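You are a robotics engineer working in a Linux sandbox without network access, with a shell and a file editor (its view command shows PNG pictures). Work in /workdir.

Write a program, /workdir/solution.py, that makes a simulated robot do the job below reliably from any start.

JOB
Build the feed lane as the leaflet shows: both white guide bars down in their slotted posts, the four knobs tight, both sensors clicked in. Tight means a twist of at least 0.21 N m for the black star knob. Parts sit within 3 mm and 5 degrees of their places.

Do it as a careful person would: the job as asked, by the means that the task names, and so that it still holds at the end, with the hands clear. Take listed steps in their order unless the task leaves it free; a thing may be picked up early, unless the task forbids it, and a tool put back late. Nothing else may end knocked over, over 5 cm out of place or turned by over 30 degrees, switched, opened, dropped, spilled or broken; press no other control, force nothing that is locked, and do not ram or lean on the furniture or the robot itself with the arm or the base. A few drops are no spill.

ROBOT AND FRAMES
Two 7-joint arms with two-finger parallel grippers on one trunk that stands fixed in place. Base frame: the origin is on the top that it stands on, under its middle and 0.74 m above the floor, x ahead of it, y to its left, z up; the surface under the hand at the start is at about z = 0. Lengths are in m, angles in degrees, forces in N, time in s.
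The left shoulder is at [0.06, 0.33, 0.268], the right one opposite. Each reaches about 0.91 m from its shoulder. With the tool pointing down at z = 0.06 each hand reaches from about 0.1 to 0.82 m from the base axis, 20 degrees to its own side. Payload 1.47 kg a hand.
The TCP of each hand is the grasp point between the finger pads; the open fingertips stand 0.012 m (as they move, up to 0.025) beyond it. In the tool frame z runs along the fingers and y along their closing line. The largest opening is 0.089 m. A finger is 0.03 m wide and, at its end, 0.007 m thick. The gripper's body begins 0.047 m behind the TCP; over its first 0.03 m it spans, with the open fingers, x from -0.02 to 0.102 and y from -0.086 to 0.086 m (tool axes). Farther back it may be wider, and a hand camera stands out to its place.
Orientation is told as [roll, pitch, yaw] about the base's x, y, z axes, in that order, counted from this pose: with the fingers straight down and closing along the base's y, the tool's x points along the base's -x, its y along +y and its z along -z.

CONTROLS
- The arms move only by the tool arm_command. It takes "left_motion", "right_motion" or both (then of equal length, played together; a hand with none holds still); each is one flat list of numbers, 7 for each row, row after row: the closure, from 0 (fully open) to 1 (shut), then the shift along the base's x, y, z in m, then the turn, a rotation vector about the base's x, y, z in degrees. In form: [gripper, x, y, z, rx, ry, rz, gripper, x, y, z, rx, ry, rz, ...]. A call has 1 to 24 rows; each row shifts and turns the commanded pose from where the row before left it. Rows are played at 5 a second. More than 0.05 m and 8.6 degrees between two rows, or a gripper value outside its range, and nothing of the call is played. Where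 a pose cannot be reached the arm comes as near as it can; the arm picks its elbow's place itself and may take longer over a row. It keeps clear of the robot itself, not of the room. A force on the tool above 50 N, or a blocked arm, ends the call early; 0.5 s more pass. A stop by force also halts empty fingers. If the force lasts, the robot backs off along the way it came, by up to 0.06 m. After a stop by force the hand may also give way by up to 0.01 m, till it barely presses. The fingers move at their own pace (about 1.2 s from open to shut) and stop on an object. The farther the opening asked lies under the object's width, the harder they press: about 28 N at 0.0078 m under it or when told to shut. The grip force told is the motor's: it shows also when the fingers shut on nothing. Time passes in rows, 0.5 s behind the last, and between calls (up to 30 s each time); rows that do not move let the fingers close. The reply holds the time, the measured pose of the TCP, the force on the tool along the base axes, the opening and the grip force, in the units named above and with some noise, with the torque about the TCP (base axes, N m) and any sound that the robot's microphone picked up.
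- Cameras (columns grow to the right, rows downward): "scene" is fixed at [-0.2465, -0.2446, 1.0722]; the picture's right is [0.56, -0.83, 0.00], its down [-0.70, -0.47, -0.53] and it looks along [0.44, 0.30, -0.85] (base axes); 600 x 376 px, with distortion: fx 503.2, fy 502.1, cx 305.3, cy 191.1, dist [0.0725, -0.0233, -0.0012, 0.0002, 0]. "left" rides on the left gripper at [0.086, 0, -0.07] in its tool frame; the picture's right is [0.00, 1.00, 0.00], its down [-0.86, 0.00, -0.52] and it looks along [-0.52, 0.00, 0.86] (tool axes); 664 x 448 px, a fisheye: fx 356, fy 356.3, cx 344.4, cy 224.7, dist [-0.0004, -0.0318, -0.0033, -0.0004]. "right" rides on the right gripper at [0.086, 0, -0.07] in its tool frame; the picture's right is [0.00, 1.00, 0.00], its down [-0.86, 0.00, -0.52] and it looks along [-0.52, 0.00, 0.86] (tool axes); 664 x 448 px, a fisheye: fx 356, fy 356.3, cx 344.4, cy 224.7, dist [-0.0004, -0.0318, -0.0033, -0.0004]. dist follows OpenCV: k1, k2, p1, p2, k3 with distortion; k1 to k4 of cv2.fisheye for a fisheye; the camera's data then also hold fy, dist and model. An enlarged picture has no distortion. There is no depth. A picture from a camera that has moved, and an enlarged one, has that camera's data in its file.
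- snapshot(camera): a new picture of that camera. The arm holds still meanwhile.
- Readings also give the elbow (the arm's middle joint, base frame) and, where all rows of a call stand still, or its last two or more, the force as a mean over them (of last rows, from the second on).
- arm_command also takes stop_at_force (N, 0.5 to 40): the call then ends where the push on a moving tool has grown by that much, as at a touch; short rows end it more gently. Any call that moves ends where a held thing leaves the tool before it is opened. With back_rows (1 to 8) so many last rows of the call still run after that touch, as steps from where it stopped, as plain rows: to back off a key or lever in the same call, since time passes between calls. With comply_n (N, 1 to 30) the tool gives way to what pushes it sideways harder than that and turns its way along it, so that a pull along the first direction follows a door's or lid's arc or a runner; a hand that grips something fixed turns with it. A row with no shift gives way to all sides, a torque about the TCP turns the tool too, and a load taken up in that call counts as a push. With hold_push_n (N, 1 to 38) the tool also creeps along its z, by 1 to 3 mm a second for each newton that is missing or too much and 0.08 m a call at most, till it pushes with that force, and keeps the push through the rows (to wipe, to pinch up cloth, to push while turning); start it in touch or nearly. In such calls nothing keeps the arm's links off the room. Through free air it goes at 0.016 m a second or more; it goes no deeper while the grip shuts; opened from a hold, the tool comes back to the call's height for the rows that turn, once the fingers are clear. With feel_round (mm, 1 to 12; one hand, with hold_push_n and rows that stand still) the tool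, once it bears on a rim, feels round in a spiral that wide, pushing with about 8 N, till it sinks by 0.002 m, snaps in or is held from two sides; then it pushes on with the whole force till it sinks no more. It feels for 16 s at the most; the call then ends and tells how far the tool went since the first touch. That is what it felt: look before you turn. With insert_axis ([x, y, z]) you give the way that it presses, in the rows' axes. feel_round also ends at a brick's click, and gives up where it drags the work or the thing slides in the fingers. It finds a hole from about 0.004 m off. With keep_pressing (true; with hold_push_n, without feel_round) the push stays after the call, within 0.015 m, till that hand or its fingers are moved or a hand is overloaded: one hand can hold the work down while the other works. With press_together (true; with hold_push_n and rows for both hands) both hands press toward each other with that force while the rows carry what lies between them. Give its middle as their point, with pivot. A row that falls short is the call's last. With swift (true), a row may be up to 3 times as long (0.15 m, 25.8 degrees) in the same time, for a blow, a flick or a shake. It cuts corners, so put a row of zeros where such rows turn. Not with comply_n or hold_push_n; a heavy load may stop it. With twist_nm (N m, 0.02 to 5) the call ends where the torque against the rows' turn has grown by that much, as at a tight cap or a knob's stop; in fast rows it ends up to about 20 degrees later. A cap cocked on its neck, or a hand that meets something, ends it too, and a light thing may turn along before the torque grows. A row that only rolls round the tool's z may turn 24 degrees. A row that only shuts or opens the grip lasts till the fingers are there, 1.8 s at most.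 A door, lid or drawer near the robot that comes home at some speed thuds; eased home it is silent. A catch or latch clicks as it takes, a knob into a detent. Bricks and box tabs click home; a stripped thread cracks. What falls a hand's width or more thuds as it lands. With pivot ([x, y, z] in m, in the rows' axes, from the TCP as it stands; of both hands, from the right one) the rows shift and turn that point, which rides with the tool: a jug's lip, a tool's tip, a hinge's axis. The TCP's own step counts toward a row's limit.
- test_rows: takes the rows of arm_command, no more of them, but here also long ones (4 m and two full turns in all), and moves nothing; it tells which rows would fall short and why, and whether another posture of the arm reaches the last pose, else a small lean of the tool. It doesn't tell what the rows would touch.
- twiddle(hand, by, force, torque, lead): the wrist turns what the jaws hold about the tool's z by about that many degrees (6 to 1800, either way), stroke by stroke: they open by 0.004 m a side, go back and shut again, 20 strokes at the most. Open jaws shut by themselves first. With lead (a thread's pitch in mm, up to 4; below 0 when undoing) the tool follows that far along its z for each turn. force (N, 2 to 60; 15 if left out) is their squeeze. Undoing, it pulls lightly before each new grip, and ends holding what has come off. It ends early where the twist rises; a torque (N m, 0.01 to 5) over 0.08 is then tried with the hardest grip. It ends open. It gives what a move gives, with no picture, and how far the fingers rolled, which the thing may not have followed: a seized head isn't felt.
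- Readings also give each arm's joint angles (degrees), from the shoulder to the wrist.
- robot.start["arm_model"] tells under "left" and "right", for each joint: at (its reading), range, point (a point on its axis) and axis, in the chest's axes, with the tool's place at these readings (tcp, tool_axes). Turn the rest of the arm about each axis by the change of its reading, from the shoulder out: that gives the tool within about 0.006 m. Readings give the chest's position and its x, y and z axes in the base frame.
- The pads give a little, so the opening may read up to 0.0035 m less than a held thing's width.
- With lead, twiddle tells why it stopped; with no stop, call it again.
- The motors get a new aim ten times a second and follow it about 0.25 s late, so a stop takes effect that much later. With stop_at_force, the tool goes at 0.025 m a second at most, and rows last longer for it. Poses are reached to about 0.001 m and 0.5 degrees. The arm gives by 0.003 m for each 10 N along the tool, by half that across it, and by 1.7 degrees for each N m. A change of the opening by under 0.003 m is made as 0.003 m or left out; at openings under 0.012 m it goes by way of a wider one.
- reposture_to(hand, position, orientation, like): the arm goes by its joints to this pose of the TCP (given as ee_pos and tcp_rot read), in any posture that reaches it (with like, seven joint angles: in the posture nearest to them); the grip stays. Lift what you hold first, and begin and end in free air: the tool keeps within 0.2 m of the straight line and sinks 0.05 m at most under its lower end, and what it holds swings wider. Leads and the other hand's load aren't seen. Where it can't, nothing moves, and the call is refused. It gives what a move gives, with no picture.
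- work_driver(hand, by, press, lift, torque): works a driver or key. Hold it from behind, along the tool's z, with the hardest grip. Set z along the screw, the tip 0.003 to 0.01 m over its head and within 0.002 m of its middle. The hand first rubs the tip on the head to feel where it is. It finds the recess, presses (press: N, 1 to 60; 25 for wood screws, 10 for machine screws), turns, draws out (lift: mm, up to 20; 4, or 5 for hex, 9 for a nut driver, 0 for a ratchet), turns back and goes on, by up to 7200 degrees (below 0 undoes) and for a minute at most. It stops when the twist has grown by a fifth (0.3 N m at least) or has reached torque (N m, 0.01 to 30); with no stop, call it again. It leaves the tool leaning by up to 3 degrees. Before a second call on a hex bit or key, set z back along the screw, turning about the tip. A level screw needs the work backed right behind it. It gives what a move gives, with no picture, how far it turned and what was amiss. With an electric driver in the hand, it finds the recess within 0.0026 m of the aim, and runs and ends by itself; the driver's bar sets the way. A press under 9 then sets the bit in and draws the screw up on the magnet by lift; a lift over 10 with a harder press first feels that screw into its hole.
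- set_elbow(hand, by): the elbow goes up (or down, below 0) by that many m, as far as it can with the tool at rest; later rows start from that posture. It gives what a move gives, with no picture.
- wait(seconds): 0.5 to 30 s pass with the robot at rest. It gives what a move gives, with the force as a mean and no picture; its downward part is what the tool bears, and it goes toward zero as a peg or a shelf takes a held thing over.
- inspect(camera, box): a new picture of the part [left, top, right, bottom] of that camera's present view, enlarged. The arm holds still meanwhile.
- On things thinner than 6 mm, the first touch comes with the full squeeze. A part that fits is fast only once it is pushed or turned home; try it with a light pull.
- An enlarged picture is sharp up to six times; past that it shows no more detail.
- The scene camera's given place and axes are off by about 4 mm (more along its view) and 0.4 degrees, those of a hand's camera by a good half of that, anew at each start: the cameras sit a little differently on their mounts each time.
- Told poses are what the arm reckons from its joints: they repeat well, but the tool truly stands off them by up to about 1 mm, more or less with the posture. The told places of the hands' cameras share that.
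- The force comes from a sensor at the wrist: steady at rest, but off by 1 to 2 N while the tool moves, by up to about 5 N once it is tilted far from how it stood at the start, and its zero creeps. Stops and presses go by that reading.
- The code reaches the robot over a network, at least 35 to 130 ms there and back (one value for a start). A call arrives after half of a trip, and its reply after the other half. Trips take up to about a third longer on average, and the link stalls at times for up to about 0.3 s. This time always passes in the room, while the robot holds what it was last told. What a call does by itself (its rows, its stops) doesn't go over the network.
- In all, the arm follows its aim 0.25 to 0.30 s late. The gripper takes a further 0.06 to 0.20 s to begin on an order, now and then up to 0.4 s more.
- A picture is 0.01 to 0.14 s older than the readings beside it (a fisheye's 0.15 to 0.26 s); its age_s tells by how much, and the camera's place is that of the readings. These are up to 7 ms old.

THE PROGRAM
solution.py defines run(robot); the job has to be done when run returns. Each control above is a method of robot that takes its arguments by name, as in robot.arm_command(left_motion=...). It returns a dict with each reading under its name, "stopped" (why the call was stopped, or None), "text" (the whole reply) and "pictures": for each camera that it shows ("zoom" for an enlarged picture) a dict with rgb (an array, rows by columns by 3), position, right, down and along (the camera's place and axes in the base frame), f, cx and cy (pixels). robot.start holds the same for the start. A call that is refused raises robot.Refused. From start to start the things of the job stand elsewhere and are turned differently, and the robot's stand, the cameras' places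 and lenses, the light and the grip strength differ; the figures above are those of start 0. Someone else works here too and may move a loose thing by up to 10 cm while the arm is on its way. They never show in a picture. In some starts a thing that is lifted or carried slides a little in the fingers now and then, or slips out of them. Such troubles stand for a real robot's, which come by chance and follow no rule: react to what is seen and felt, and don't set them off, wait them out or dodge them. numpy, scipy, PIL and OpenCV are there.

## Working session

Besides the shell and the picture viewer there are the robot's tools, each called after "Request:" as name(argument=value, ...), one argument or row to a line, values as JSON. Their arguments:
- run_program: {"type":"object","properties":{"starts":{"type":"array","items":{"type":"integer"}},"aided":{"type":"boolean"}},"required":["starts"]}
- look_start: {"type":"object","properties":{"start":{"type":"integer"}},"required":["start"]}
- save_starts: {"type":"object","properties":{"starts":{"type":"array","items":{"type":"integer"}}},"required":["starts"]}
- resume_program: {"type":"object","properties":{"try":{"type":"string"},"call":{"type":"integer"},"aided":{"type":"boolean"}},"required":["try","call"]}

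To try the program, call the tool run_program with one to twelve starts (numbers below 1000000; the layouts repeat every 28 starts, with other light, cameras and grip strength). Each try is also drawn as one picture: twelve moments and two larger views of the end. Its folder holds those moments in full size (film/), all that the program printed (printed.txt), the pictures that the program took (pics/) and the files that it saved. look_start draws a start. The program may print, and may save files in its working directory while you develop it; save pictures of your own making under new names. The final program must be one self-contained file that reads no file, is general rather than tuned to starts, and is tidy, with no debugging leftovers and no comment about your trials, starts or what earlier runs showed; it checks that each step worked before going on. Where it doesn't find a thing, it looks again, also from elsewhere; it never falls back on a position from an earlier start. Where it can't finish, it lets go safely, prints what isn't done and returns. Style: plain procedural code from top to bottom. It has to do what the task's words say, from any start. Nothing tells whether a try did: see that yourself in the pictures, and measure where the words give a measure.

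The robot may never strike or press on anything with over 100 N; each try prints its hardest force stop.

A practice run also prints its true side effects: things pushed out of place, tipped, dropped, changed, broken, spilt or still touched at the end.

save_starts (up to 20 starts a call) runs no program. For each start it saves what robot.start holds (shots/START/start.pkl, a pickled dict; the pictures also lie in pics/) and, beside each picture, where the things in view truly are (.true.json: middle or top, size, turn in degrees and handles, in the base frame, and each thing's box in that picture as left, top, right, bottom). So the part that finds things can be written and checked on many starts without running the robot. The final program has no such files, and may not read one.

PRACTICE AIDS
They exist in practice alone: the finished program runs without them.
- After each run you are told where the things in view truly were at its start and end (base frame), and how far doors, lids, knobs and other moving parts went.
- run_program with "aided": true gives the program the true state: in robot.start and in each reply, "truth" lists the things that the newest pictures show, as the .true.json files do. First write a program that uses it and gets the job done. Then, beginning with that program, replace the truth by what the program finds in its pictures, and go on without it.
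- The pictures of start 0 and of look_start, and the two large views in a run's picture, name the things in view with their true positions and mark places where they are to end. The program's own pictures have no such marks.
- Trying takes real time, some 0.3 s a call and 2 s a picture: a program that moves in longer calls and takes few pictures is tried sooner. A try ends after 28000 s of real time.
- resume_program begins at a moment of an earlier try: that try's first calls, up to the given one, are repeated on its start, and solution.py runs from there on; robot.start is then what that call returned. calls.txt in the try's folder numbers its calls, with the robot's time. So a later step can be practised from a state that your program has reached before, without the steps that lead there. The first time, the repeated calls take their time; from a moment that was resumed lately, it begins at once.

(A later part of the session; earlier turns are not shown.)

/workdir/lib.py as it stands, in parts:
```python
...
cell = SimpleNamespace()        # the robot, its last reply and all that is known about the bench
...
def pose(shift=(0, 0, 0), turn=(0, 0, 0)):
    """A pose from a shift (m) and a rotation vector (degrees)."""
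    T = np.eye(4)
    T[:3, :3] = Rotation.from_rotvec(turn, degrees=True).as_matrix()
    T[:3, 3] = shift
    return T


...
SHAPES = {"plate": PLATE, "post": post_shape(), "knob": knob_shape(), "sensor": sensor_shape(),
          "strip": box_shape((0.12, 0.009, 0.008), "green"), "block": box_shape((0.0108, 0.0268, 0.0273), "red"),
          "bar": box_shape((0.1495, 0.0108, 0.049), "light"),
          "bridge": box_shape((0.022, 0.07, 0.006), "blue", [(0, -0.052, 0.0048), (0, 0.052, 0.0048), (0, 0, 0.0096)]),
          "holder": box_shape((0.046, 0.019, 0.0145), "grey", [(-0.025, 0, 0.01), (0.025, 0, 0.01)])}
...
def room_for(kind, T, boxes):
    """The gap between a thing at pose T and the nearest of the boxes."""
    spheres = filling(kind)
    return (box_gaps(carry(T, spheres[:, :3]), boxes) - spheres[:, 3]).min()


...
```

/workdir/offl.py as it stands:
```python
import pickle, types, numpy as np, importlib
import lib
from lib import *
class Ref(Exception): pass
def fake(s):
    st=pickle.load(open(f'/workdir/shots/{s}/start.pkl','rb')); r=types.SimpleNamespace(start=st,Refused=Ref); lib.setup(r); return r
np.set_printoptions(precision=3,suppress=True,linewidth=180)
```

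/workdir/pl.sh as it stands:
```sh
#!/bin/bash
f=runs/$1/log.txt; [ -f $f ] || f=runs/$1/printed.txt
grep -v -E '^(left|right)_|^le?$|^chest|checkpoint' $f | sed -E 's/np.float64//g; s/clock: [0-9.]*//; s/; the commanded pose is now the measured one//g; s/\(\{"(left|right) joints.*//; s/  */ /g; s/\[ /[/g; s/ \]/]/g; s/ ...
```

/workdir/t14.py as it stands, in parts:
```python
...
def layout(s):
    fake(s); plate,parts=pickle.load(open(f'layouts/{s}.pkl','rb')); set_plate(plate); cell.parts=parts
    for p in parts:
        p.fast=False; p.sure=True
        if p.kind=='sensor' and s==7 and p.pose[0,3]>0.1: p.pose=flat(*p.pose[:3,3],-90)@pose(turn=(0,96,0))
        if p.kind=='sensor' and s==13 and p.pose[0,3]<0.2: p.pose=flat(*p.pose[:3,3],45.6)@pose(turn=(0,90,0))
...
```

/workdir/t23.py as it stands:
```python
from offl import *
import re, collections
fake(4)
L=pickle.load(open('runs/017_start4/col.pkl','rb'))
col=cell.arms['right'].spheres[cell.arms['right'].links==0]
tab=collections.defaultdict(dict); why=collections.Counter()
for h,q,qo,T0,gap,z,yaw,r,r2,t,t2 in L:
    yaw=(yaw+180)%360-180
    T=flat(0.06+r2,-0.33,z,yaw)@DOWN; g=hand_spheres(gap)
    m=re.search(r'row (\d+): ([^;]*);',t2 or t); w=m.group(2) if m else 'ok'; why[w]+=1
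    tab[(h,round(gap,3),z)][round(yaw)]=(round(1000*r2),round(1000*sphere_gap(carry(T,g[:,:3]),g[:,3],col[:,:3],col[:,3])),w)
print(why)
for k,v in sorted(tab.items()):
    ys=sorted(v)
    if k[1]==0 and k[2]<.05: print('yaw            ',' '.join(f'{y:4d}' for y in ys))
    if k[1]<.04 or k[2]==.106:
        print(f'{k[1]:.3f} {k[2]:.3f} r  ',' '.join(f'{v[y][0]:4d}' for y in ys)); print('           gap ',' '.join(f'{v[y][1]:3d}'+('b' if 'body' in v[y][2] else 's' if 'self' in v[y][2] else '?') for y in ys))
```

```bash
cd /workdir && cat t19.py | head -30; python3 - <<'E'
from t14 import *
for s in range(14):
    layout(s)
    P=cell.plate
    out=[]
    for p in cell.parts:
        if p.kind=='strip':
            yaw=np.degrees(np.arctan2(p.pose[1,0],p.pose[0,0]))%180
            out.append(f"({p.pose[0,3]-P[0,3]:.3f},{p.pose[1,3]-P[1,3]:.3f}) yaw {yaw:.0f} gap {1000*room_for('strip',p.pose,cell.fixed[1:2]):.0f} oth {1000*room_for('strip',p.pose,[(q.pose,SHAPES[q.kind].half) for q in cell.parts if q is not p]):.0f}")
    print(s,P[:2,3].round(3),round(np.degrees(np.arctan2(P[1,0],P[0,0])),1),out)
E
```

```text
# top-down maps of layouts
from devp import *
import sys
def layout(s):
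    fake(s); plate,parts=pickle.load(open(f'layouts/{s}.pkl','rb')); set_plate(plate); cell.parts=parts
COL=dict(bar=(240,240,220),strip=(0,200,0),bridge=(60,100,255),block=(255,0,0),holder=(120,120,120),post=(190,190,190),sensor=(255,140,0),knob=(0,0,0))
def px(p): p=np.atleast_2d(p); return np.c_[(0.85-p[:,1])*580,(0.62-p[:,0])*580]
def themap(title):
    im=np.full((440,990,3),(150,110,80),np.uint8)
    def poly(P,c): cv2.fillConvexPoly(im,cv2.convexHull(np.round(px(P)*16).astype(np.int32)),c,cv2.LINE_AA,4)
    poly(carry(cell.plate,BOX_CORNERS*PLATE.half),(60,60,60))
    for s in np.vstack([cell.mast[cell.mast[:,2]<0.13]]+[a.spheres[a.links==0] for a in cell.arms.values()]): cv2.circle(im,tuple(px(s[:3])[0].astype(int)),int(s[3]*580),(255,200,255),1)
    cv2.line(im,tuple(px([cell.leaflet[0,3]-0.14,cell.leaflet[1,3]-.222])[0].astype(int)),tuple(px([cell.leaflet[0,3]-0.14,cell.leaflet[1,3]+.222])[0].astype(int)),(255,255,255),2)
    for p in cell.parts:
        poly(carry(p.pose,BOX_CORNERS*SHAPES[p.kind].half),COL[p.kind])
        if p.kind=='sensor': cv2.circle(im,tuple(px(carry(p.pose,(0,0,.02)))[0].astype(int)),3,(255,0,0),-1)
    cv2.putText(im,title,(5,25),0,0.8,(255,255,0),2); return im
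if __name__=='__main__':
    ims=[]
    for s in map(int,sys.argv[1:]):
        layout(s); ims.append(themap(str(s)))
    show(ims,'m1.png',2)
0 [0.235 0.201] 0.0 ['(0.180,0.007) yaw 95 gap 80 oth 22', '(0.132,-0.019) yaw 90 gap 41 oth 22']
1 [ 0.285 -0.15 ] -0.0 ['(0.192,0.094) yaw 83 gap 89 oth 49', '(0.114,0.005) yaw 84 gap 11 oth 49']
2 [ 0.234 -0.2  ] -0.1 ['(0.166,0.061) yaw 88 gap 70 oth 18', '(0.115,0.054) yaw 92 gap 19 oth 23']
3 [0.235 0.199] -0.0 ['(0.116,-0.011) yaw 83 gap 11 oth 27', '(0.176,0.077) yaw 93 gap 78 oth 22']
4 [ 0.285 -0.25 ] 0.1 ['(0.166,0.070) yaw 91 gap 74 oth 23', '(0.124,0.060) yaw 90 gap 32 oth 23']
5 [ 0.285 -0.15 ] -0.1 ['(0.127,-0.000) yaw 88 gap 31 oth 20', '(0.182,0.013) yaw 97 gap 77 oth 19']
6 [ 0.286 -0.25 ] -0.0 ['(0.099,0.012) yaw 89 gap 5 oth 37', '(0.174,0.006) yaw 98 gap 66 oth 38']
7 [ 0.285 -0.249] 0.0 ['(0.108,0.024) yaw 90 gap 16 oth 53', '(0.183,-0.007) yaw 91 gap 89 oth 34']
8 [ 0.285 -0.2  ] -0.0 ['(0.112,0.023) yaw 86 gap 13 oth 27', '(0.173,-0.006) yaw 95 gap 73 oth 28']
9 [0.284 0.05 ] -0.0 ['(0.178,0.002) yaw 92 gap 82 oth 43']
10 [0.284 0.049] 0.1 ['(0.195,-0.010) yaw 88 gap 101 oth 31']
11 [ 0.284 -0.149] 0.1 ['(0.185,-0.007) yaw 100 gap 75 oth 20', '(0.112,0.018) yaw 85 gap 11 oth 27']
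12 [ 0.285 -0.051] -0.0 ['(0.105,0.067) yaw 89 gap 12 oth 25', '(0.165,-0.004) yaw 98 gap 59 oth 26']
13 [ 0.287 -0.15 ] 0.0 ['(0.108,0.040) yaw 84 gap 5 oth 44', '(0.171,-0.009) yaw 87 gap 74 oth 28']
```

```bash
cd /workdir && for r in 018_start6 018_start12 018_start13; do echo == $r; W=170 ./pl.sh $r | grep -E 'plan|relay|drag|Trouble|TEST|Stopped|SHORT|ahead|stopped' | head -14; done
```

```text
== 018_start6
[87 128s] plan strip right [.458 -.245 .008] 1 .024 1.082
[119 168s] drag strip right [.384 -.239 .008] [.018 .03 .] .0 .0
[128 186s] dragged [17.26 30.59 .25] [17.5 30.31 .] [-.2 -3.3 6.1]
[132 190s] drag strip right [.386 -.24 .008] [.018 .03 .] .0 .0
[139 203s] dragged [16.81 30.79 .51] [17.5 30.31 .] [0 -2.4 3.9]
[143 207s] drag strip right [.386 -.24 .008] [.018 .03 .] .0 .0
[150 219s] dragged [17.22 30.25 .41] [17.5 30.31 .] [-.5 -2.2 4.]
[154 224s] drag strip right [.386 -.24 .008] [.018 .03 .] .0 .0
[161 236s] dragged [17.31 30.77 .51] [17.5 30.31 .] [-.2 -2.7 4.7]
[165 240s] drag strip right [.386 -.241 .008] [.018 .03 .] .0 .0
[172 252s] dragged [17.41 30.64 .43] [17.5 30.31 .] [-.5 -2 3.9]
[176 256s] drag strip right [.386 -.24 .008] [.018 .03 .] .0 .0
[183 268s] dragged [17.4 30.51 .63] [17.5 30.31 .] [-.1 -2.7 4.2]
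[187 272s] drag strip right [.386 -.24 .008] [.018 .03 .] .0 .0
== 018_start12
[72 102s] plan strip right [.449 -.055 .008] 0 .03 .0
[104 142s] drag strip right [.39 .016 .008] [.03 -.052 .] .0 .0
[112 157s] dragged [29.9 -52.44 -14.57] [30 -51.96 .] [-.2 -.5 .3]
[117 163s] drag strip right [.389 .015 .008] [.03 -.052 .] .0 .0
[125 182s] dragged [29.88 -51.26 -15.63] [30 -51.96 .] [-.8 1.6 2.8]
[130 189s] drag strip right [.389 .015 .008] [.03 -.052 .] .0 .0
[138 201s] <arm_command stopped: stopped in row 11 (right hand): the force on the tool passed its limit at 50 N (the readings are from after the stop)>
[138 204s] pressed 6 stopped in row 11 (right hand): the force on the tool passed its limit [.2 -1.5 3.7] {'stops so far': '1, the hardest at 50 N', 'opped in row 11 (rig
[138 204s] dragged [14.73 -24.56 -.62] [30 -51.96 .] [.2 -1.5 3.7]
[143 211s] drag strip right [.389 .016 .008] [.03 -.052 .] .0 .0
[151 228s] dragged [29.98 -50.36 -15.72] [30 -51.96 .] [-1.9 1.9 4.]
[156 236s] drag strip right [.387 .016 .008] [.03 -.052 .] .0 .0
[164 253s] dragged [29.36 -51.41 -15.72] [30 -51.96 .] [-2.5 1 3.2]
[169 260s] drag strip right [.386 .016 .008] [.03 -.052 .] .0 .0
== 018_start13
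[80 114s] plan strip right [.458 -.158 .008] 0 .025 .177
[103 153s] pressed 10 {'feel_round': 4} stopped in row 2 (right hand): it sank and bears again, or is held fro [-.29 .25 7.23] {'l went since the first touch': [-.0022, -
[114 165s] plan strip right [.395 -.11 .008] 1 .051 .0
[144 202s] plan block right [.537 .154 .027] 0 .031 2.8
[173 239s] ahead sensor [.173 -.318 .013]
[173 239s] drag sensor right [.173 -.318 .013] [-.025 .025 .] 40.0 9.01
[189 270s] Trouble: the arm did not take the planned posture.
[191 273s] ahead sensor [.173 -.318 .013]
[191 273s] drag sensor right [.173 -.318 .013] [-.025 .025 .] 40.0 8.77
[203 291s] Trouble: the arm did not take the planned posture.
[205 293s] ahead sensor [.173 -.318 .013]
[205 293s] drag sensor right [.173 -.318 .013] [-.025 .025 .] 40.0 8.82
[218 314s] Trouble: the arm did not take the planned posture.
[220 317s] ahead sensor [.173 -.318 .013]
```

```bash
cd /workdir && grep -l dragged runs/*/log.txt | while read f; do echo $f; grep -E 'drag' $f | head -4 | cut -c1-150; done 2>/dev/null | grep -v -E '018_start(6|12)' | head -40; python3 t19.py 13 6 12 0
```

```text
[104 142s] drag strip right [0.39  0.016 0.008] [ 0.03  -0.052  0.   ] 0.0 0.0
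[112 157s] dragged [ 29.9  -52.44 -14.57] [ 30.   -51.96   0.  ] [-0.2 -0.5  0.3]
[117 163s] drag strip right [0.389 0.015 0.008] [ 0.03  -0.052  0.   ] 0.0 0.0
[125 182s] dragged [ 29.88 -51.26 -15.63] [ 30.   -51.96   0.  ] [-0.8  1.6  2.8]
[119 168s] drag strip right [ 0.384 -0.239  0.008] [0.018 0.03  0.   ] 0.0 0.0
[128 186s] dragged [17.26 30.59  0.25] [17.5  30.31  0.  ] [-0.2 -3.3  6.1]
[132 190s] drag strip right [ 0.386 -0.24   0.008] [0.018 0.03  0.   ] 0.0 0.0
[139 203s] dragged [16.81 30.79  0.51] [17.5  30.31  0.  ] [ 0.  -2.4  3.9]
runs/018_start7/log.txt
[187 250s] drag sensor right [ 0.188 -0.405  0.013] [-0.035  0.     0.   ] 40.0 1.83
[195 268s] dragged [-35.02   0.06  -4.14] [-35.   0.   0.] [ 0.  -0.1 -0.1]
[203 277s] drag sensor right [ 0.177 -0.404  0.013] [-0.03   0.017  0.   ] 40.0 3.8
[210 294s] dragged [-30.61  16.97  -5.33] [-30.31  17.5    0.  ] [ 0.3 -0.2 -0.3]
```

View /workdir/pics/m1.png

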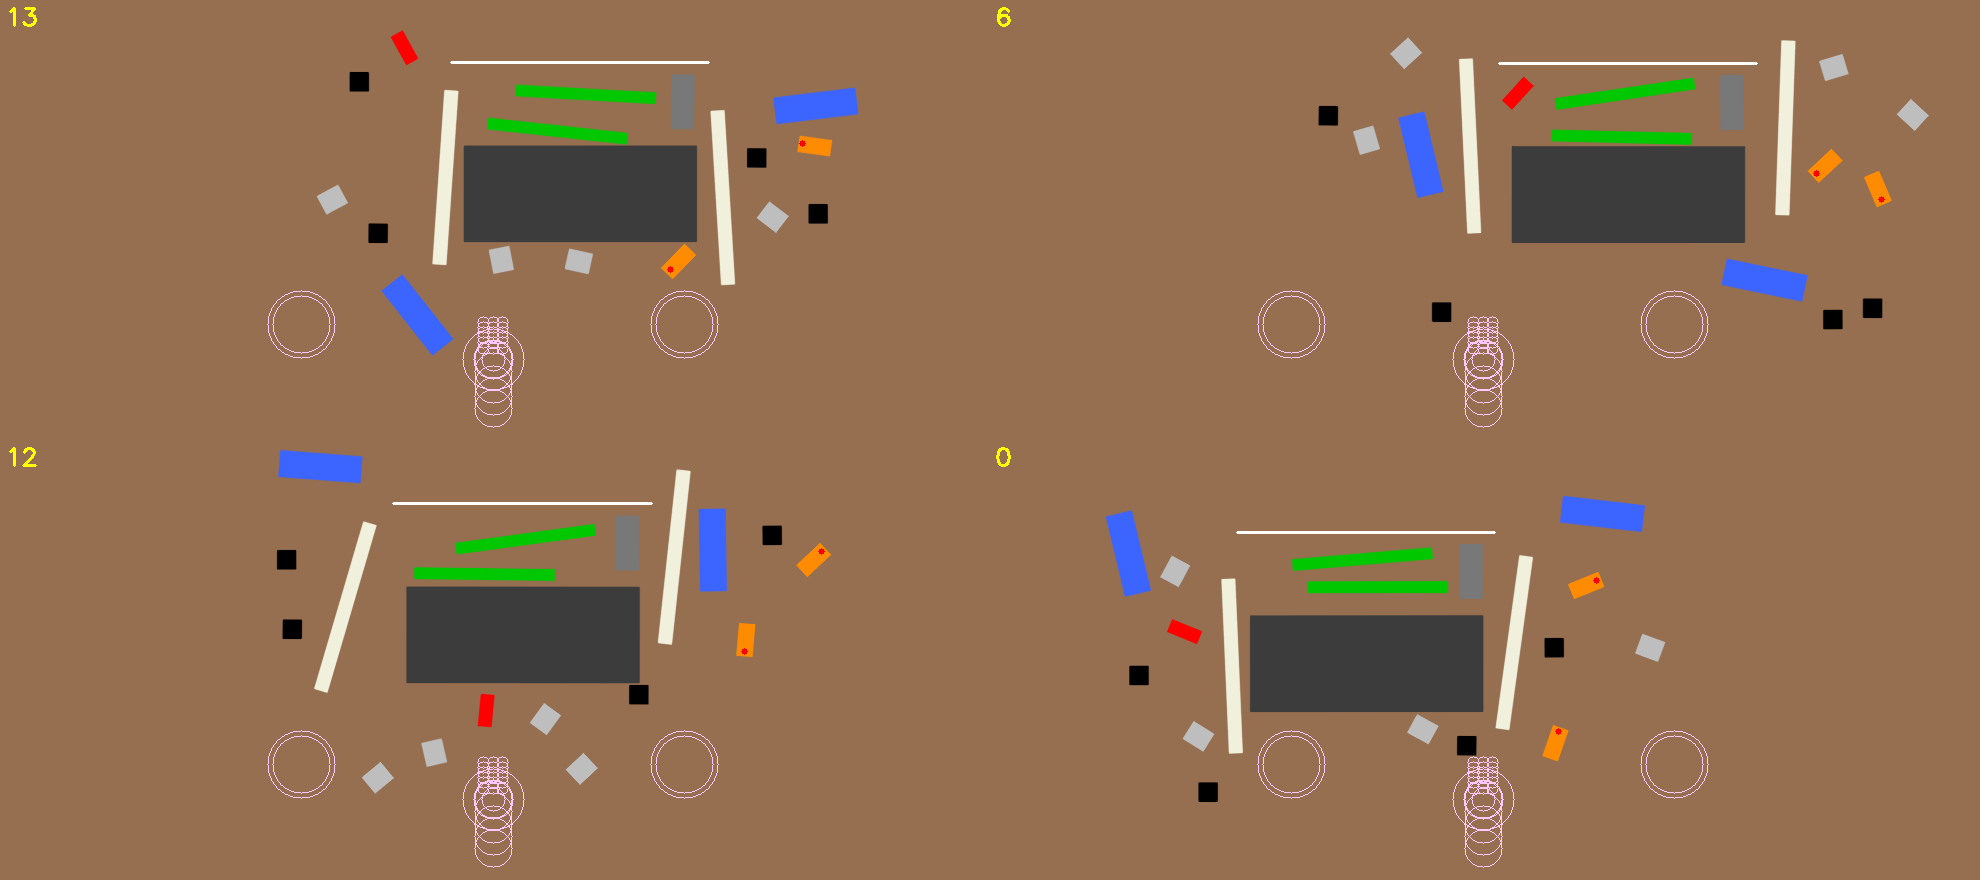

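```bash
cd /workdir && OMP_NUM_THREADS=1 python3 t23.py | cut -c1-150; W=200 ./pl.sh 018_start13 | grep -E 'sure|again|REFUSED|STRAYED' | head -12;  W=200 ./pl.sh 018_start13 | grep -E 'new sensor'| head -3
```

```text
Counter({"the arm would meet the robot's body": 170, 'joint 4 at its end (1 is at the shoulder)': 100, 'joint 2, 4 at its end (1 is at the shoulder)':
yaw             -177 -162 -147 -132 -117 -102  -87  -72  -57  -42  -27  -12   13   28   43   58   73   88  103  118  133  148  163  178
0.000 0.030 r    171  170  170  170  170  170  169  169  169  169  169  176  203  195  184  170  170  170  170  170  170  170  170  170
           gap   49?  51?  56?  63?  60?  56?  54?  56?  61?  40?  19?  12b  39?  45?  54b  61?  57?  55?  56?  60?  63?  55?  50?  48?
0.000 0.106 r    130  130  130  129  129  129  129  128  128  128  156  170  173  162  145  130  130  130  130  130  130  130  130  130
           gap   18?  20?  26?  30?  25?  21?  20?  21?  26?  16?  17b  15b  19b  23?  30?  27?  23?  21?  22?  26?  32?  25?  20?  17?
0.000 0.160 r    119  116  116  112  111  117  118  117  120  120  142  165  160  146  120  113  116  118  117  113  113  112  119  120
           gap    6b   6b  12b  16b  10b  13b  13b  14b  22b   9b   4b   9b   5b   8b  11b  14b  13b  13b  13b  13b  17b   7b   9b   7b
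0.021 0.030 r    171  170  170  170  170  170  169  169  169  169  169  176  203  195  184  170  170  170  170  170  170  170  170  170
           gap   49?  51?  56?  63?  60?  56?  54?  56?  61?  40?  19?  12b  39?  45?  54b  61?  57?  55?  56?  60?  63?  55?  50?  48?
0.021 0.106 r    130  130  130  129  129  131  132  129  128  128  156  170  173  162  145  130  130  132  131  130  130  130  130  130
           gap   18?  20?  26?  30?  25?  23b  23b  22?  26?  16?  17b  15b  19b  23?  30?  27?  23?  23b  23b  26?  32?  25?  20?  17?
0.021 0.160 r    119  116  116  112  116  123  122  124  120  120  143  165  160  146  120  113  123  124  123  119  113  112  119  120
           gap    6b   6b  12b  16b  15b  18b  17b  21b  22b   9b   4b   9b   5b   8b  11b  14b  19b  19b  19b  19b  17b   7b   9b   7b
0.034 0.030 r    171  170  170  170  170  170  169  169  169  169  169  176  203  195  184  170  170  170  170  170  170  170  170  170
           gap   49?  51?  56?  63?  60?  55?  53?  56?  61?  40?  19?  12b  39?  45?  54b  61?  56?  54?  55?  60?  63?  55?  50?  48?
0.034 0.106 r    130  130  130  129  129  136  137  134  128  128  156  170  173  162  145  130  133  137  137  130  130  130  130  130
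           gap   18?  20?  26?  27?  20?  21b  21b  21b  22?  16?  17b  15b  19b  23?  30?  23?  20b  21b  23b  21?  29?  25?  20?  17?
0.034 0.160 r    119  116  116  112  117  127  128  124  120  120  143  165  160  146  120  114  126  128  125  121  113  112  119  120
           gap    6b   6b  12b  16b  16b  22b  21b  20b  22b   9b   4b   9b   5b   8b  11b  15b  22b  21b  20b  21b  17b   7b   9b   7b
0.046 0.106 r    130  130  130  129  129  140  142  138  128  128  156  170  173  162  145  130  137  142  141  131  130  130  130  130
           gap   18?  20?  26?  24?  15?  20b  20b  20b  18?  16?  17b  15b  19b  23?  30?  19?  18b  20b  21b  18b  26?  25?  20?  17?
0.070 0.106 r    130  130  130  129  134  148  150  146  129  128  156  170  173  162  145  130  144  150  149  136  130  130  130  130
           gap   18?  20?  26?  20?  12b  17b  17b  18b  12?  16?  17b  15b  19b  23?  30?  12?  15b  17b  18b  14b  21?  25?  20?  17?
[76 110s] sure [.37 -.554 .013] [.13 .991 -.001] 1.101 .455
[80 114s] sure [.173 -.318 .013] [.647 .763 -.] 1.117 .313
[103 153s] pressed 10 {'feel_round': 4} stopped in row 2 (right hand): it sank and bears again, or is held fro [-.29 .25 7.23] {'l went since the first touch': [-.0022, -.0001, -.0027], 'topped in row
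[177 256s] REFUSED right [51.1 -51.9 -4.9 154.6 -18.5 98.2 72.] [60.64 -53.22 -1.14 162.01 -20.36 106.37 150.7] [-.8 -19.8 .8 104.9 .2 95.1 158.5]
[177 256s] again right [60.64 -53.22 -1.14 162.01 -20.36 106.37 150.7] [51.1 -51.9 -4.9 154.6 -18.5 98.2 72.] .056 69.75
[179 257s] REFUSED right [51.7 -51.2 -3.5 155.7 -18.7 98.5 88.2] [60.64 -53.22 -1.14 162.01 -20.36 106.37 150.7] [-.8 -19.8 .8 104.9 .2 95.1 158.5]
[179 257s] again right [60.64 -53.22 -1.14 162.01 -20.36 106.37 150.7] [51.7 -51.2 -3.5 155.7 -18.7 98.5 88.2] .05 54.85
[181 259s] REFUSED right [55.4 -51.2 -7.6 144.6 5.9 86.2 79.8] [60.64 -53.22 -1.14 162.01 -20.36 106.37 150.7] [-.8 -19.8 .8 104.9 .2 95.1 158.5]
[181 259s] again right [60.64 -53.22 -1.14 162.01 -20.36 106.37 150.7] [55.4 -51.2 -7.6 144.6 5.9 86.2 79.8] .196 78.37
[183 262s] STRAYED right [57 -63.2 -8.7 128.2 -12.6 81.3 79.3] [67.04 -76.36 -11.32 111.87 -37.41 77.9 85.37] [43.1 -71.1 -15.5 113.6 -14.6 68.3 68.] .115
[183 262s] again right [60.64 -53.22 -1.14 162.01 -20.36 106.37 150.7] [43.1 -71.1 -15.5 113.6 -14.6 68.3 68.] .476 90.93
[189 270s] REFUSED right [57.2 -35.3 .7 153.8 -23.3 108.8 139.1] [60.64 -53.22 -1.14 162.01 -20.36 106.37 150.7] [-.8 -19.8 .8 104.8 .2 95.1 158.5]
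[61 92s] new sensor [.368 -.553 .013] 1.033 .325
[61 92s] new sensor [.17 -.317 .013] 1.056 .275
```

```bash
cd /workdir && for r in runs/01[678]_start*; do W=150 ./pl.sh ${r#runs/} | grep -E -B1 -A1 'slipped|leaves|left the|thud' | grep -E 'slipped|stopped|thud' | sed "s/^/${r#runs/} /" | cut -c1-210; done | head -40
```

```text
017_start8 [505 799s] <arm_command stopped: stopped in row 9 (right hand): the held thing left the tool>
017_start8 [505 799s] <heard thud >
017_start8 [505 801s] SHORT [-67.2 -21.2 -1 139.7 -.5 61.4 112.1] [.13 .14 -4.8] [.3 -.1 -.1] {'heard': 'thud', 'topped in row 9 (right hand)': 'the held thing l
017_start8 [505 801s] Trouble: stopped in row 9 (right hand): the held thing left the tool.
017_start9 [208 298s] <arm_command stopped: stopped in row 3 (right hand): the held thing left the tool>
017_start9 [208 300s] Trouble: stopped in row 3 (right hand): the held thing left the tool.
018_start1 [625 1373s] <arm_command stopped: stopped in row 5 (left hand): the held thing left the tool>
018_start1 [625 1374s] SHORT [72.8 16.8 4.9 114.1 7.4 77.7 14.2] [.02 .1 -104.75] [.8 .4 .9] {'stopped in row 5 (left hand)': 'the held thing left the tool'}
018_start1 [625 1374s] Trouble: stopped in row 5 (left hand): the held thing left the tool.
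018_start11 [117 157s] <arm_command stopped: stopped in row 4 (right hand): the held thing left the tool>
018_start11 [117 158s] Trouble: stopped in row 4 (right hand): the held thing left the tool.
018_start11 [564 1309s] <reposture_to stopped: stopped (left hand): the held thing left the tool>
018_start11 [564 1309s] <heard thud >
018_start11 [564 1311s] Trouble: stopped (left hand): the held thing left the tool.
018_start37 [1085 2399s] <reposture_to stopped: stopped (right hand): the held thing left the tool>
018_start37 [1085 2399s] <heard thud >
018_start37 [1085 2402s] Trouble: stopped (right hand): the held thing left the tool.
018_start4 [694 1655s] <arm_command stopped: stopped in row 6 (right hand): the held thing left the tool>
018_start4 [694 1656s] Trouble: stopped in row 6 (right hand): the held thing left the tool.
```

```bash
cd /workdir && for r in 018_start37 018_start5 018_start31 018_start28; do echo == $r; W=190 ./pl.sh $r | awk '/plan knob/{exit} 1' | grep -E -B2 'Trouble' | grep -v '^--' | sed -E 's/(left|right) hand would fall short: //; s/the arm //g'| head -24; done
```

```text
== 018_start37
[203 280s] base [-.04 .002 -.888] [-.132 .019 -.154] .429 [.121 .055 .344]
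[203 280s] seat block [1.06 1.08 2.92] [-.59 -.527 .047] .607 [.324 .101 .513]
[203 280s] Trouble: the block does not sit right.
[542 800s] sank 52.11 [-.3 -.5 -6.] [-.13 -.05 -.23]
[544 802s] sank 52.21 [.4 .8 -6.3] [-.11 -.05 -.28]
[546 806s] Trouble: the bar does not go in.
== 018_start5
[216 323s] again left [79.16 12.88 25.62 106.31 -23.18 59.98 -94.34] [78.3 13.2 26.7 106 -23.7 60.4 -94.] .0 .232
[220 330s] again left [79.16 12.88 25.62 106.31 -23.18 59.98 -94.34] [76.3 13.1 28.9 106.4 -24.2 60.2 -93.6] .001 .135
[220 330s] Trouble: did not take the planned posture.
== 018_start31
[302 473s] plan bar left [.376 -.051 .049] 0 .221 .94
[308 483s] locate bar [-.284 -.921 .237] [.003 .007 .036] .606 [.103 .766] [.511 .192 .801]
[308 483s] Trouble: the bar is not where it was seen.
== 018_start28
[385 620s] locate bridge [-1.498 .16 .641] [-.04 -.027 .009] .78 [.795 .726] [.033 .051 .129]
[389 625s] grip 33.5 [-.536 .272 .138] [.21 -.15 .12]
[389 625s] Trouble: the fingers did not close on the bridge as expected.
```

```bash
cd /workdir && W=150 ./pl.sh 018_start37 | awk '/seat block/{f=1} f' | grep -E 'plan|Trouble|seat|relay|new |grip' | sed -n 1,8p; W=150 ./pl.sh 018_start37 | awk '/plan bar/{f=1} /plan bridge/{exit} f' | head -44; for r in 017_start8:505 017_start9:208 018_start1:625 018_start11:117 018_start11:564 018_start37:1085 018_start4:694; do W=110 ./pl.sh ${r%:*} | awk -v n=${r#*:} '{c=substr($1,2)+0} /plan |relay /{if(c<=n) last=$0} c>=n && /new /{print last, " -> ", $0; exit}'; done
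```

```text
[203 280s] seat block [1.06 1.08 2.92] [-.59 -.527 .047] .607 [.324 .101 .513]
[203 280s] Trouble: the block does not sit right.
[205 283s] plan block right [.284 -.115 .041] 0 .792 .0
[216 299s] grip 21.9 [-.177 -.439 .533] [-.02 .28 .35]
[232 316s] seat block [.121 .429 1.147] [.032 .037 -.271] .632 [.245 .069 .419]
[232 316s] plan post right [.512 -.359 .053] 0 .013 .372
[243 338s] grip 34.0 [-.128 .349 -.446] [-.71 -.04 .52]
[261 390s] seat post [.24 .44 -1.65] [-.371 -.048 .81] .469 [.06 .188 .361]
[347 552s] plan bar right [.433 -.219 .049] 1 .481 .169
[353 568s] locate bar [.327 -.413 -.145] [.006 .117 -.041] .794 [.666 .86] [.246 .194 .618]
[355 570s] locate bar [-.015 .477 1.036] [-0 .251 .019] .81 [.982 .888] [.1 .171 .304]
[359 576s] grip 21.9 [.773 -.244 -.179] [-.22 1.32 .07]
[367 588s] in hand [-0 -1.7 -1.79] [-.1 1.78 .25] [.506 .506] [1 .547 .439]
[369 591s] bar lever .01 [-.01 -.04 .] [-.2 .4 -7.2]
[370 593s] sank 80.2 [-.4 .4 -7.7] [0 -.07 .]
[372 597s] sank 48.6 [-.2 1.9 -4.6] [-.35 -.05 -.06]
[374 599s] sank 48.6 [-.5 .4 -5.2] [.04 -.08 -.02]
[376 602s] sank 48.8 [.3 1 -6.3] [.04 -.07 -.03]
[378 604s] sank 48.6 [-.2 .4 -4.3] [-.23 -.08 -.05]
[380 606s] sank 48.4 [-.7 0 -5.6] [.38 -.14 -.04]
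[382 608s] sank 48.6 [.5 .5 -5.6] [-.04 -.11 -.08]
[384 610s] sank 48.1 [1.1 1 -4.7] [-.24 -.03 -.01]
[386 612s] sank 48.1 [-.6 .1 -6.5] [.2 -.09 .]
[388 615s] sank 48.2 [0 -.2 -6.7] [.15 -.1 -.1]
[393 619s] in hand [-.001 -.164 1.405] [-0 -21.31 -.07] [.348 .747] [.992 .793 .767]
[395 623s] bar lever .04 [-.04 0 .] [.3 .2 -7.4]
[396 626s] sank 53.68 [.3 -2.8 -7.] [-.01 -.01 -.02]
[398 628s] sank 51.08 [.7 -.7 -7.3] [0 .02 .]
[400 631s] sank 47.48 [0 -1.5 -6.5] [.01 -.01 .]
[402 633s] sank 47.38 [.1 -.5 -6.4] [.14 -.01 .]
[404 635s] sank 47.08 [-.1 -1.3 -5.] [.37 -.01 -.01]
[406 637s] sank 47.18 [-.4 -1 -6.] [.09 .02 -.06]
[408 640s] sank 46.98 [.4 -.4 -6.5] [.11 -.02 -.04]
[410 642s] sank 46.88 [.1 -.8 -6.4] [.06 .03 -.05]
[412 644s] sank 46.78 [-.3 2 -6.5] [.09 .06 -.07]
[414 646s] sank 46.98 [-.7 -1.7 -5.8] [.3 .04 -.16]
[419 651s] in hand [0 -.29 5.6] [-.1 25.4 .67] [.103 .52] [.985 .527 .475]
[421 655s] bar lever -.01 [.01 -.06 .01] [-.7 .5 -7.6]
[422 657s] sank 70.31 [-.3 4.6 -7.2] [.15 -.03 .01]
[424 661s] sank 42.81 [-1 4.4 -6.2] [-.04 -.01 -.16]
[426 663s] sank 42.81 [-.5 4.6 -6.1] [-.05 .02 -.04]
[428 665s] sank 42.81 [-.1 2.9 -5.3] [-.04 .01 -.02]
[430 668s] sank 42.71 [-.5 1.1 -4.5] [-.36 0 -.05]
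[432 670s] sank 42.31 [-.1 1.3 -6.] [.08 -.07 -.12]
[434 672s] sank 42.21 [.8 -1.1 -4.] [.25 -.08 -.19]
[436 674s] sank 42.31 [-.2 .7 -3.2] [-.36 -.04 -.07]
[438 676s] sank 42.51 [-.1 .6 -4.8] [-.06 .01 -.03]
[440 679s] sank 42.41 [-.6 -.2 -5.6] [.19 -.08 -.14]
[445 684s] in hand [-0 .83 -8.06] [.03 -10.59 .47] [.378 .461] [.998 .49 .342]
[447 688s] bar lever .09 [-.09 .03 -.06] [.6 -.1 -7.2]
[448 690s] sank 63.74 [1.8 -.3 -7.9] [-.12 -.07 -.27]
[450 693s] sank 50.84 [-1.3 .4 -5.5] [.07 .02 -.19]
[490 775s] plan knob right [.19 -.663 .012] 1 .001 .0  ->  [510 805s] new knob [.192 -.663 .012] .875 .399
[609 1343s] relay knob left [.095 -.031 .012] [.295 .135 .012] 30.0 3.28  ->  [635 1388s] new knob [.107 -.05 .012] .799 .455
[104 143s] plan strip right [.394 -.132 .008] 1 .04 .0  ->  [133 174s] new strip [.396 -.13 .008] .852 .602
[550 1286s] plan knob left [.347 .368 .012] 2 .001 .523  ->  [569 1315s] new knob [.367 .32 .012] .871 .39
[1071 2374s] plan sensor right [.325 -.311 .027] 0 .0 1.252  ->  [1099 2415s] new sensor [.323 -.268 .027] .693 .432
[675 1626s] relay sensor right [.561 -.543 .013] [.445 -.145 .013] .0 1.56  ->  [701 1664s] new sensor [.456 -.144 .013] 1.132 .391
```

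```bash
cd /workdir && ls runs/018_start37/k_0[34]* | tr '\n' ' ' | sed 's/runs.018_start37.//g'; python3 kv.py 018_start37 367:0 393:0 393:1 419:0; W=150 ./pl.sh 018_start37 | awk '{c=substr($1,2)+0} c>=546 && c<680' | grep -v sank | head -30
```

```text
k_0308_grip.pkl k_0308_plate.pkl k_0318_after.pkl k_0318_plate.pkl k_0323_locate.pkl k_0325_locate.pkl k_0336_grip.pkl k_0336_plate.pkl k_0347_after.pkl k_0347_plate.pkl k_0353_locate.pkl k_0355_locate.pkl k_0367_grip.pkl k_0393_grip.pkl k_0419_grip.pkl k_0445_grip.pkl k_0471_grip.pkl k_0497_grip.pkl [(448, 664, 3), (448, 664, 3), (664, 664, 3), (448, 664, 3)]
[546 806s] Trouble: the bar does not go in.
[553 814s] in hand [-0 .467 .424] [.034 -.563 .099] [.437 .481] [1 .451 .208]
[556 816s] in hand [-0 -.11 4.49] [.41 -17.17 -1.64] [.422 .74] [.993 .778 .756]
[558 821s] set down [.813 -.602 1.087]
[561 826s] plan bar right [.46 -.236 .049] 1 .0 .0
[565 830s] locate bar [-6.56 -.09 -.08] [-.002 -.056 -.071] .801 [.639 .868] [.308 .192 .602]
[567 833s] locate bar [-.008 .303 .792] [.004 -.156 .091] .853 [.989 .894] [.1 .171 .3]
[571 839s] grip 21.9 [.43 -.531 .122] [-.28 -.59 .31]
[578 848s] in hand [-0 -.216 1.023] [-.01 -.406 -.131] [.777 .775] [1 .844 .852]
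[580 852s] bar lever -.06 [-.06 -.06 .07] [.1 .4 -7.3]
[587 863s] base [.722 -.305 -.291] [-.042 .006 -.009] .443 [.128 .562 .34]
[587 863s] seat bar [-.36 .59 2.44] [.184 -.228 -.061] .845 [.634 .91 .577]
[587 863s] plan bar left [.374 .293 .049] 0 .048 .011
[592 872s] locate bar [-1.46 .042 -.158] [-0 .154 -.017] .789 [.676 .864] [.303 .192 .609]
[594 874s] locate bar [-.015 -.11 .908] [.004 .208 -.05] .803 [.982 .881] [.1 .171 .293]
[598 881s] grip 21.9 [.244 .062 -.541] [-.34 .66 .65]
[607 893s] in hand [-0 1.035 1.063] [.064 -.374 .164] [.699 .699] [1 .797 .808]
[609 897s] bar lever .03 [.03 -.02 -.07] [.5 0 -6.7]
[616 908s] base [.99 .441 -.41] [.02 -.015 -.179] .499 [.112 .574 .396]
[616 908s] seat bar [-.25 .49 3.22] [.08 -.202 .188] .851 [.633 .911 .559]
[616 908s] plan bridge right [.281 -.426 .006] 0 .037 2.14
[621 916s] locate bridge [1.74 4.64 -.] [.053 .031 .091] .816 [.873 .721] [.132 .228 .632]
[623 918s] locate bridge [.61 1.54 -.49] [.143 .117 .106] .644 [.741 .382] [.034 .068 .148]
[627 924s] grip 44.0 [.21 -.006 -.446] [-.39 .67 .84]
[628 924s] locate bridge [.56 -1.87 1.28] [.149 .095 -.132] .782 [.802 .683] [.06 .07 .118]
[637 934s] in hand [1.61 -1.28 -1.16] [.002 -.283 .04] [.617 .618] [.547 .622 .622]
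[637 934s] base [.556 .558 -.365] [-.095 .001 -.053] .543 [.274 .319 .447]
[640 941s] pressed 5 [-1.81 -.06 3.17] 
[640 941s] at [1 .99 12.63]
[641 944s] at [.496 1.192 .034]
```

View /workdir/pics/m1.png

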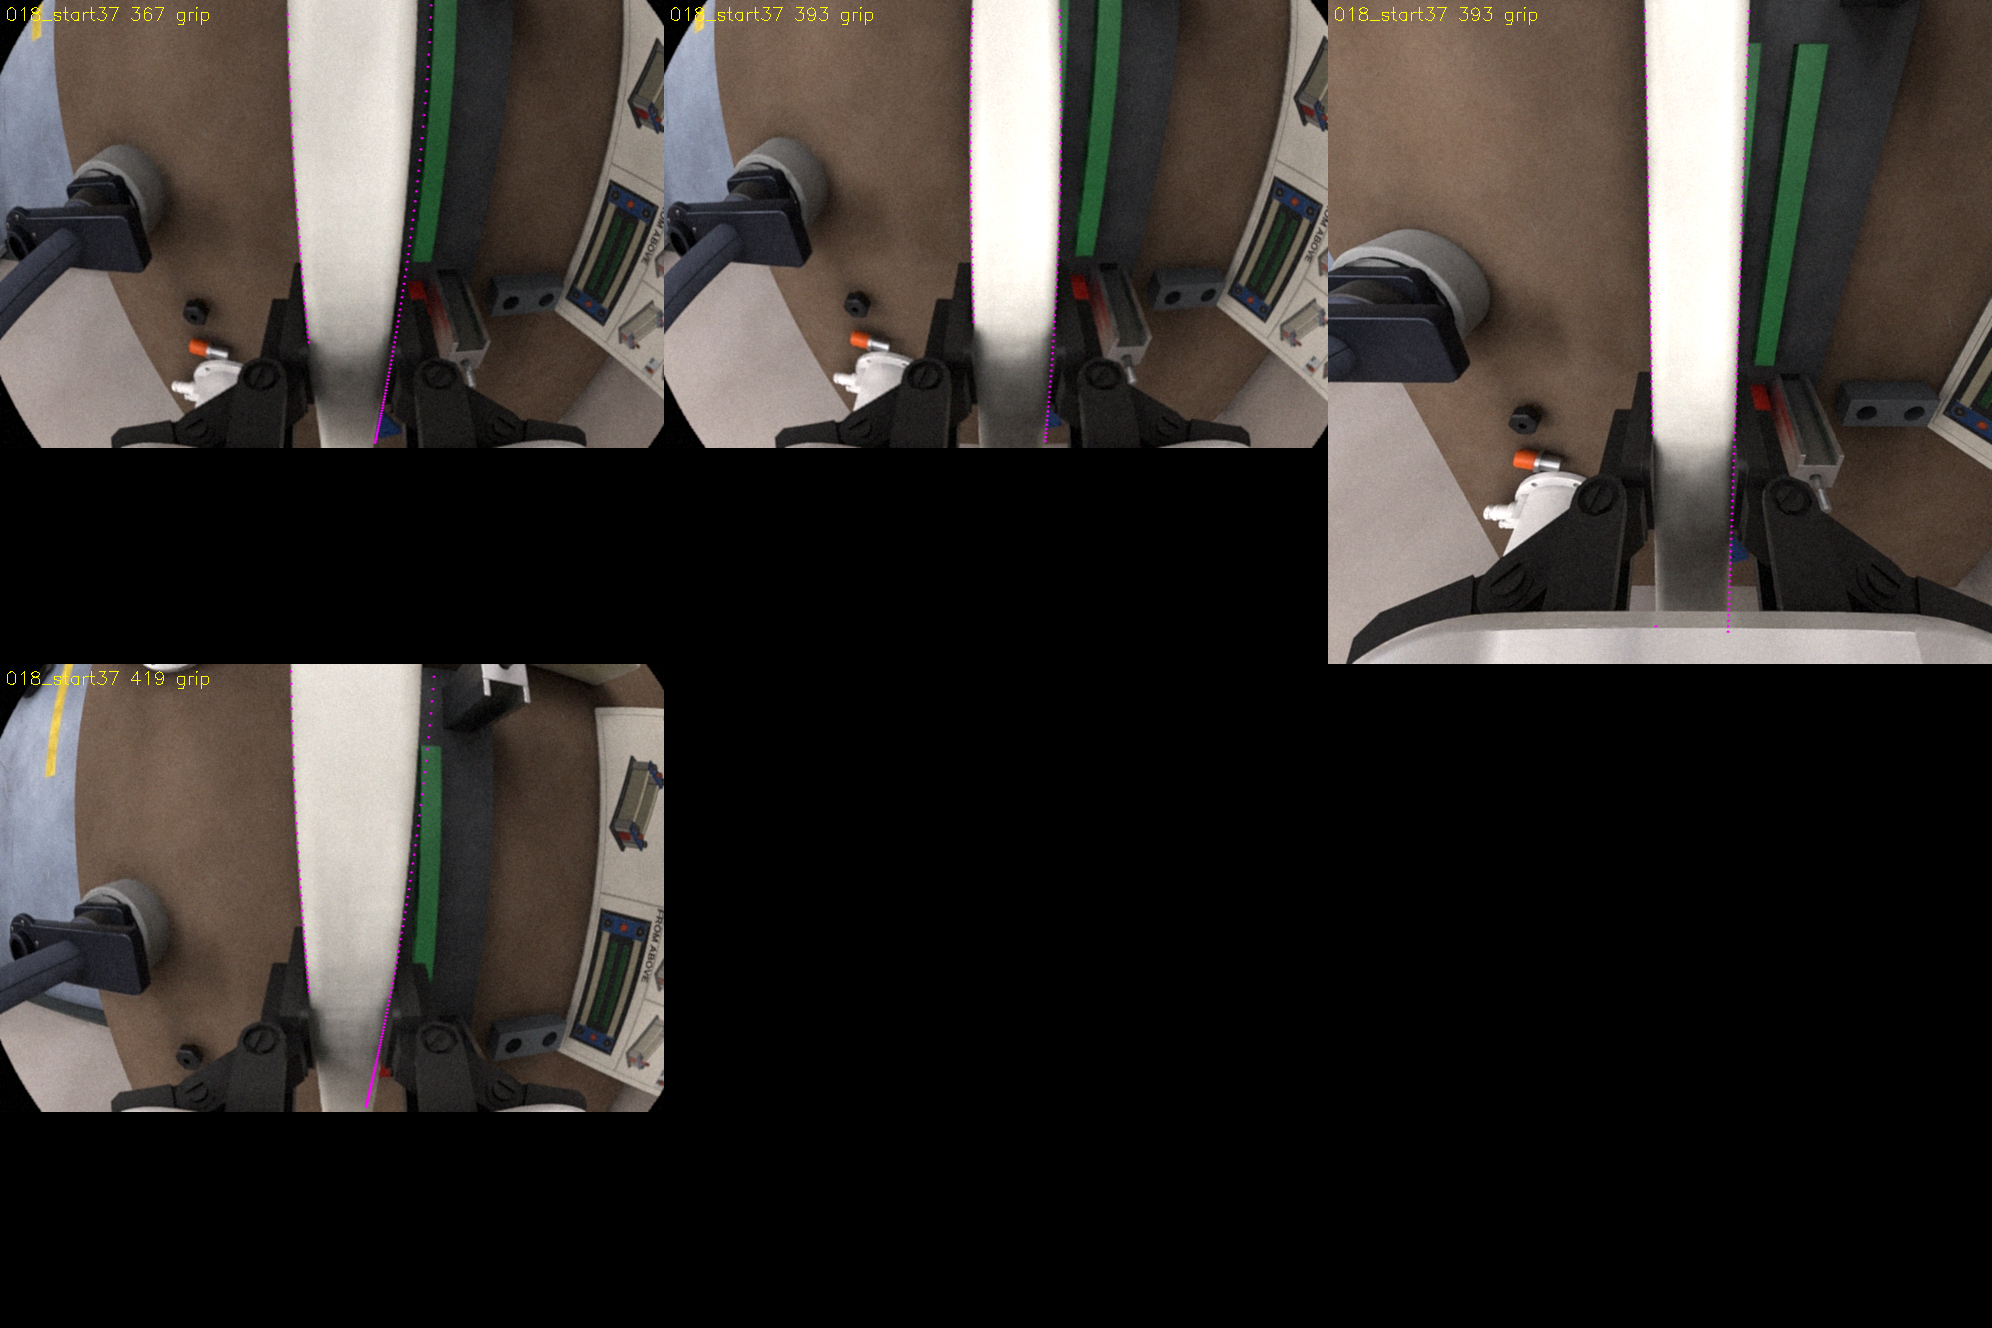

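```bash
cd /workdir && cp -r src bak/src_19 && cat kv.py | head -24; cat ed.py; grep -h -c 'left the tool' runs/0*/log.txt runs/0*/printed.txt 2>/dev/null | paste -sd' ' | tr -d '0 ' ; grep -l 'left the tool' runs/0*/calls.txt runs/0*/log.txt | head -20
```

```text
from devp import *
import glob, sys
def kload(f):
    k=pickle.load(open(f,'rb'))
    for p in k['pics']:
        p.rgb=cv2.imdecode(p.rgb,1).astype(np.float32); p.fingers=[(FINGER,T) for T in p.fingers]
    return k
def kthings(k,skip=None): return [(PLATE,k['plate'])]+[(SHAPES[p['kind']],p['pose']) for p in k['parts'] if not (skip and p['held'])]
def kview(run,n,which=-1,scale=1,gain=1.3):
    fs=sorted(glob.glob(f'runs/{run}/k_{n:04d}_*.pkl')); ks=[kload(f) for f in fs]; p=ks[0]['pics'][which]
    things=[(SHAPES[q['kind']],q['pose']) for q in ks[-1]['parts'] if norm(q['pose'][:3,3]-ks[0]['T'][:3,3])>0.02 or len(ks)>1 and not q['held']]
    im=cv2.resize(np.clip(p.rgb*gain,0,255).astype(np.uint8),None,fx=scale,fy=scale,interpolation=cv2.INTER_CUBIC)
    for k in ks:
        th=things+[(SHAPES[j['kind']],j['T']) for j in ks if j is not k]
        pts,_=visible_edges(p,SHAPES[k['kind']],k['T'],th)
        for u,v in (project(p,carry(k['T'],pts))+0.5)*scale-0.5: cv2.circle(im,(int(round(u*16)),int(round(v*16))),10,(0,255,255) if k['kind']=='plate' else (255,0,255),-1,cv2.LINE_AA,4)
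    cv2.putText(im,f'{run} {n} {ks[0]["tag"]}',(5,20),0,0.6,(255,255,0),1)
    return im
if __name__=='__main__':
    fake(0); ims=[]
    for a in sys.argv[2:]:
        n,w=(a.split(':')+['-1'])[:2]; ims.append(kview(sys.argv[1],int(n),int(w)))
    print([i.shape for i in ims]); show(ims,'m1.png',int(os.environ.get('COLS',3)))
import re
def sub(path, old, new):
    path='/workdir/src/'+path+'.py'; s=open(path).read(); assert s.count(old)==1, (path, old[:60], s.count(old)); open(path,'w').write(s.replace(old,new))
def swap(path, name, new):
    path='/workdir/src/'+path+'.py'; s=open(path).read(); m=re.search(r'^def '+name+r'\([^\n]*\n(?:(?:[ \t][^\n]*)?\n)*', s, re.M); assert m,(path,name)
    tail='\n\n' if m.end()<len(s) else ''
    open(path,'w').write(s[:m.start()]+(new.strip('\n')+'\n'+tail if new else '')+s[m.end():])
333523361
runs/017_start8/log.txt
runs/017_start9/log.txt
runs/018_start1/log.txt
runs/018_start11/log.txt
runs/018_start37/log.txt
runs/018_start4/log.txt
```

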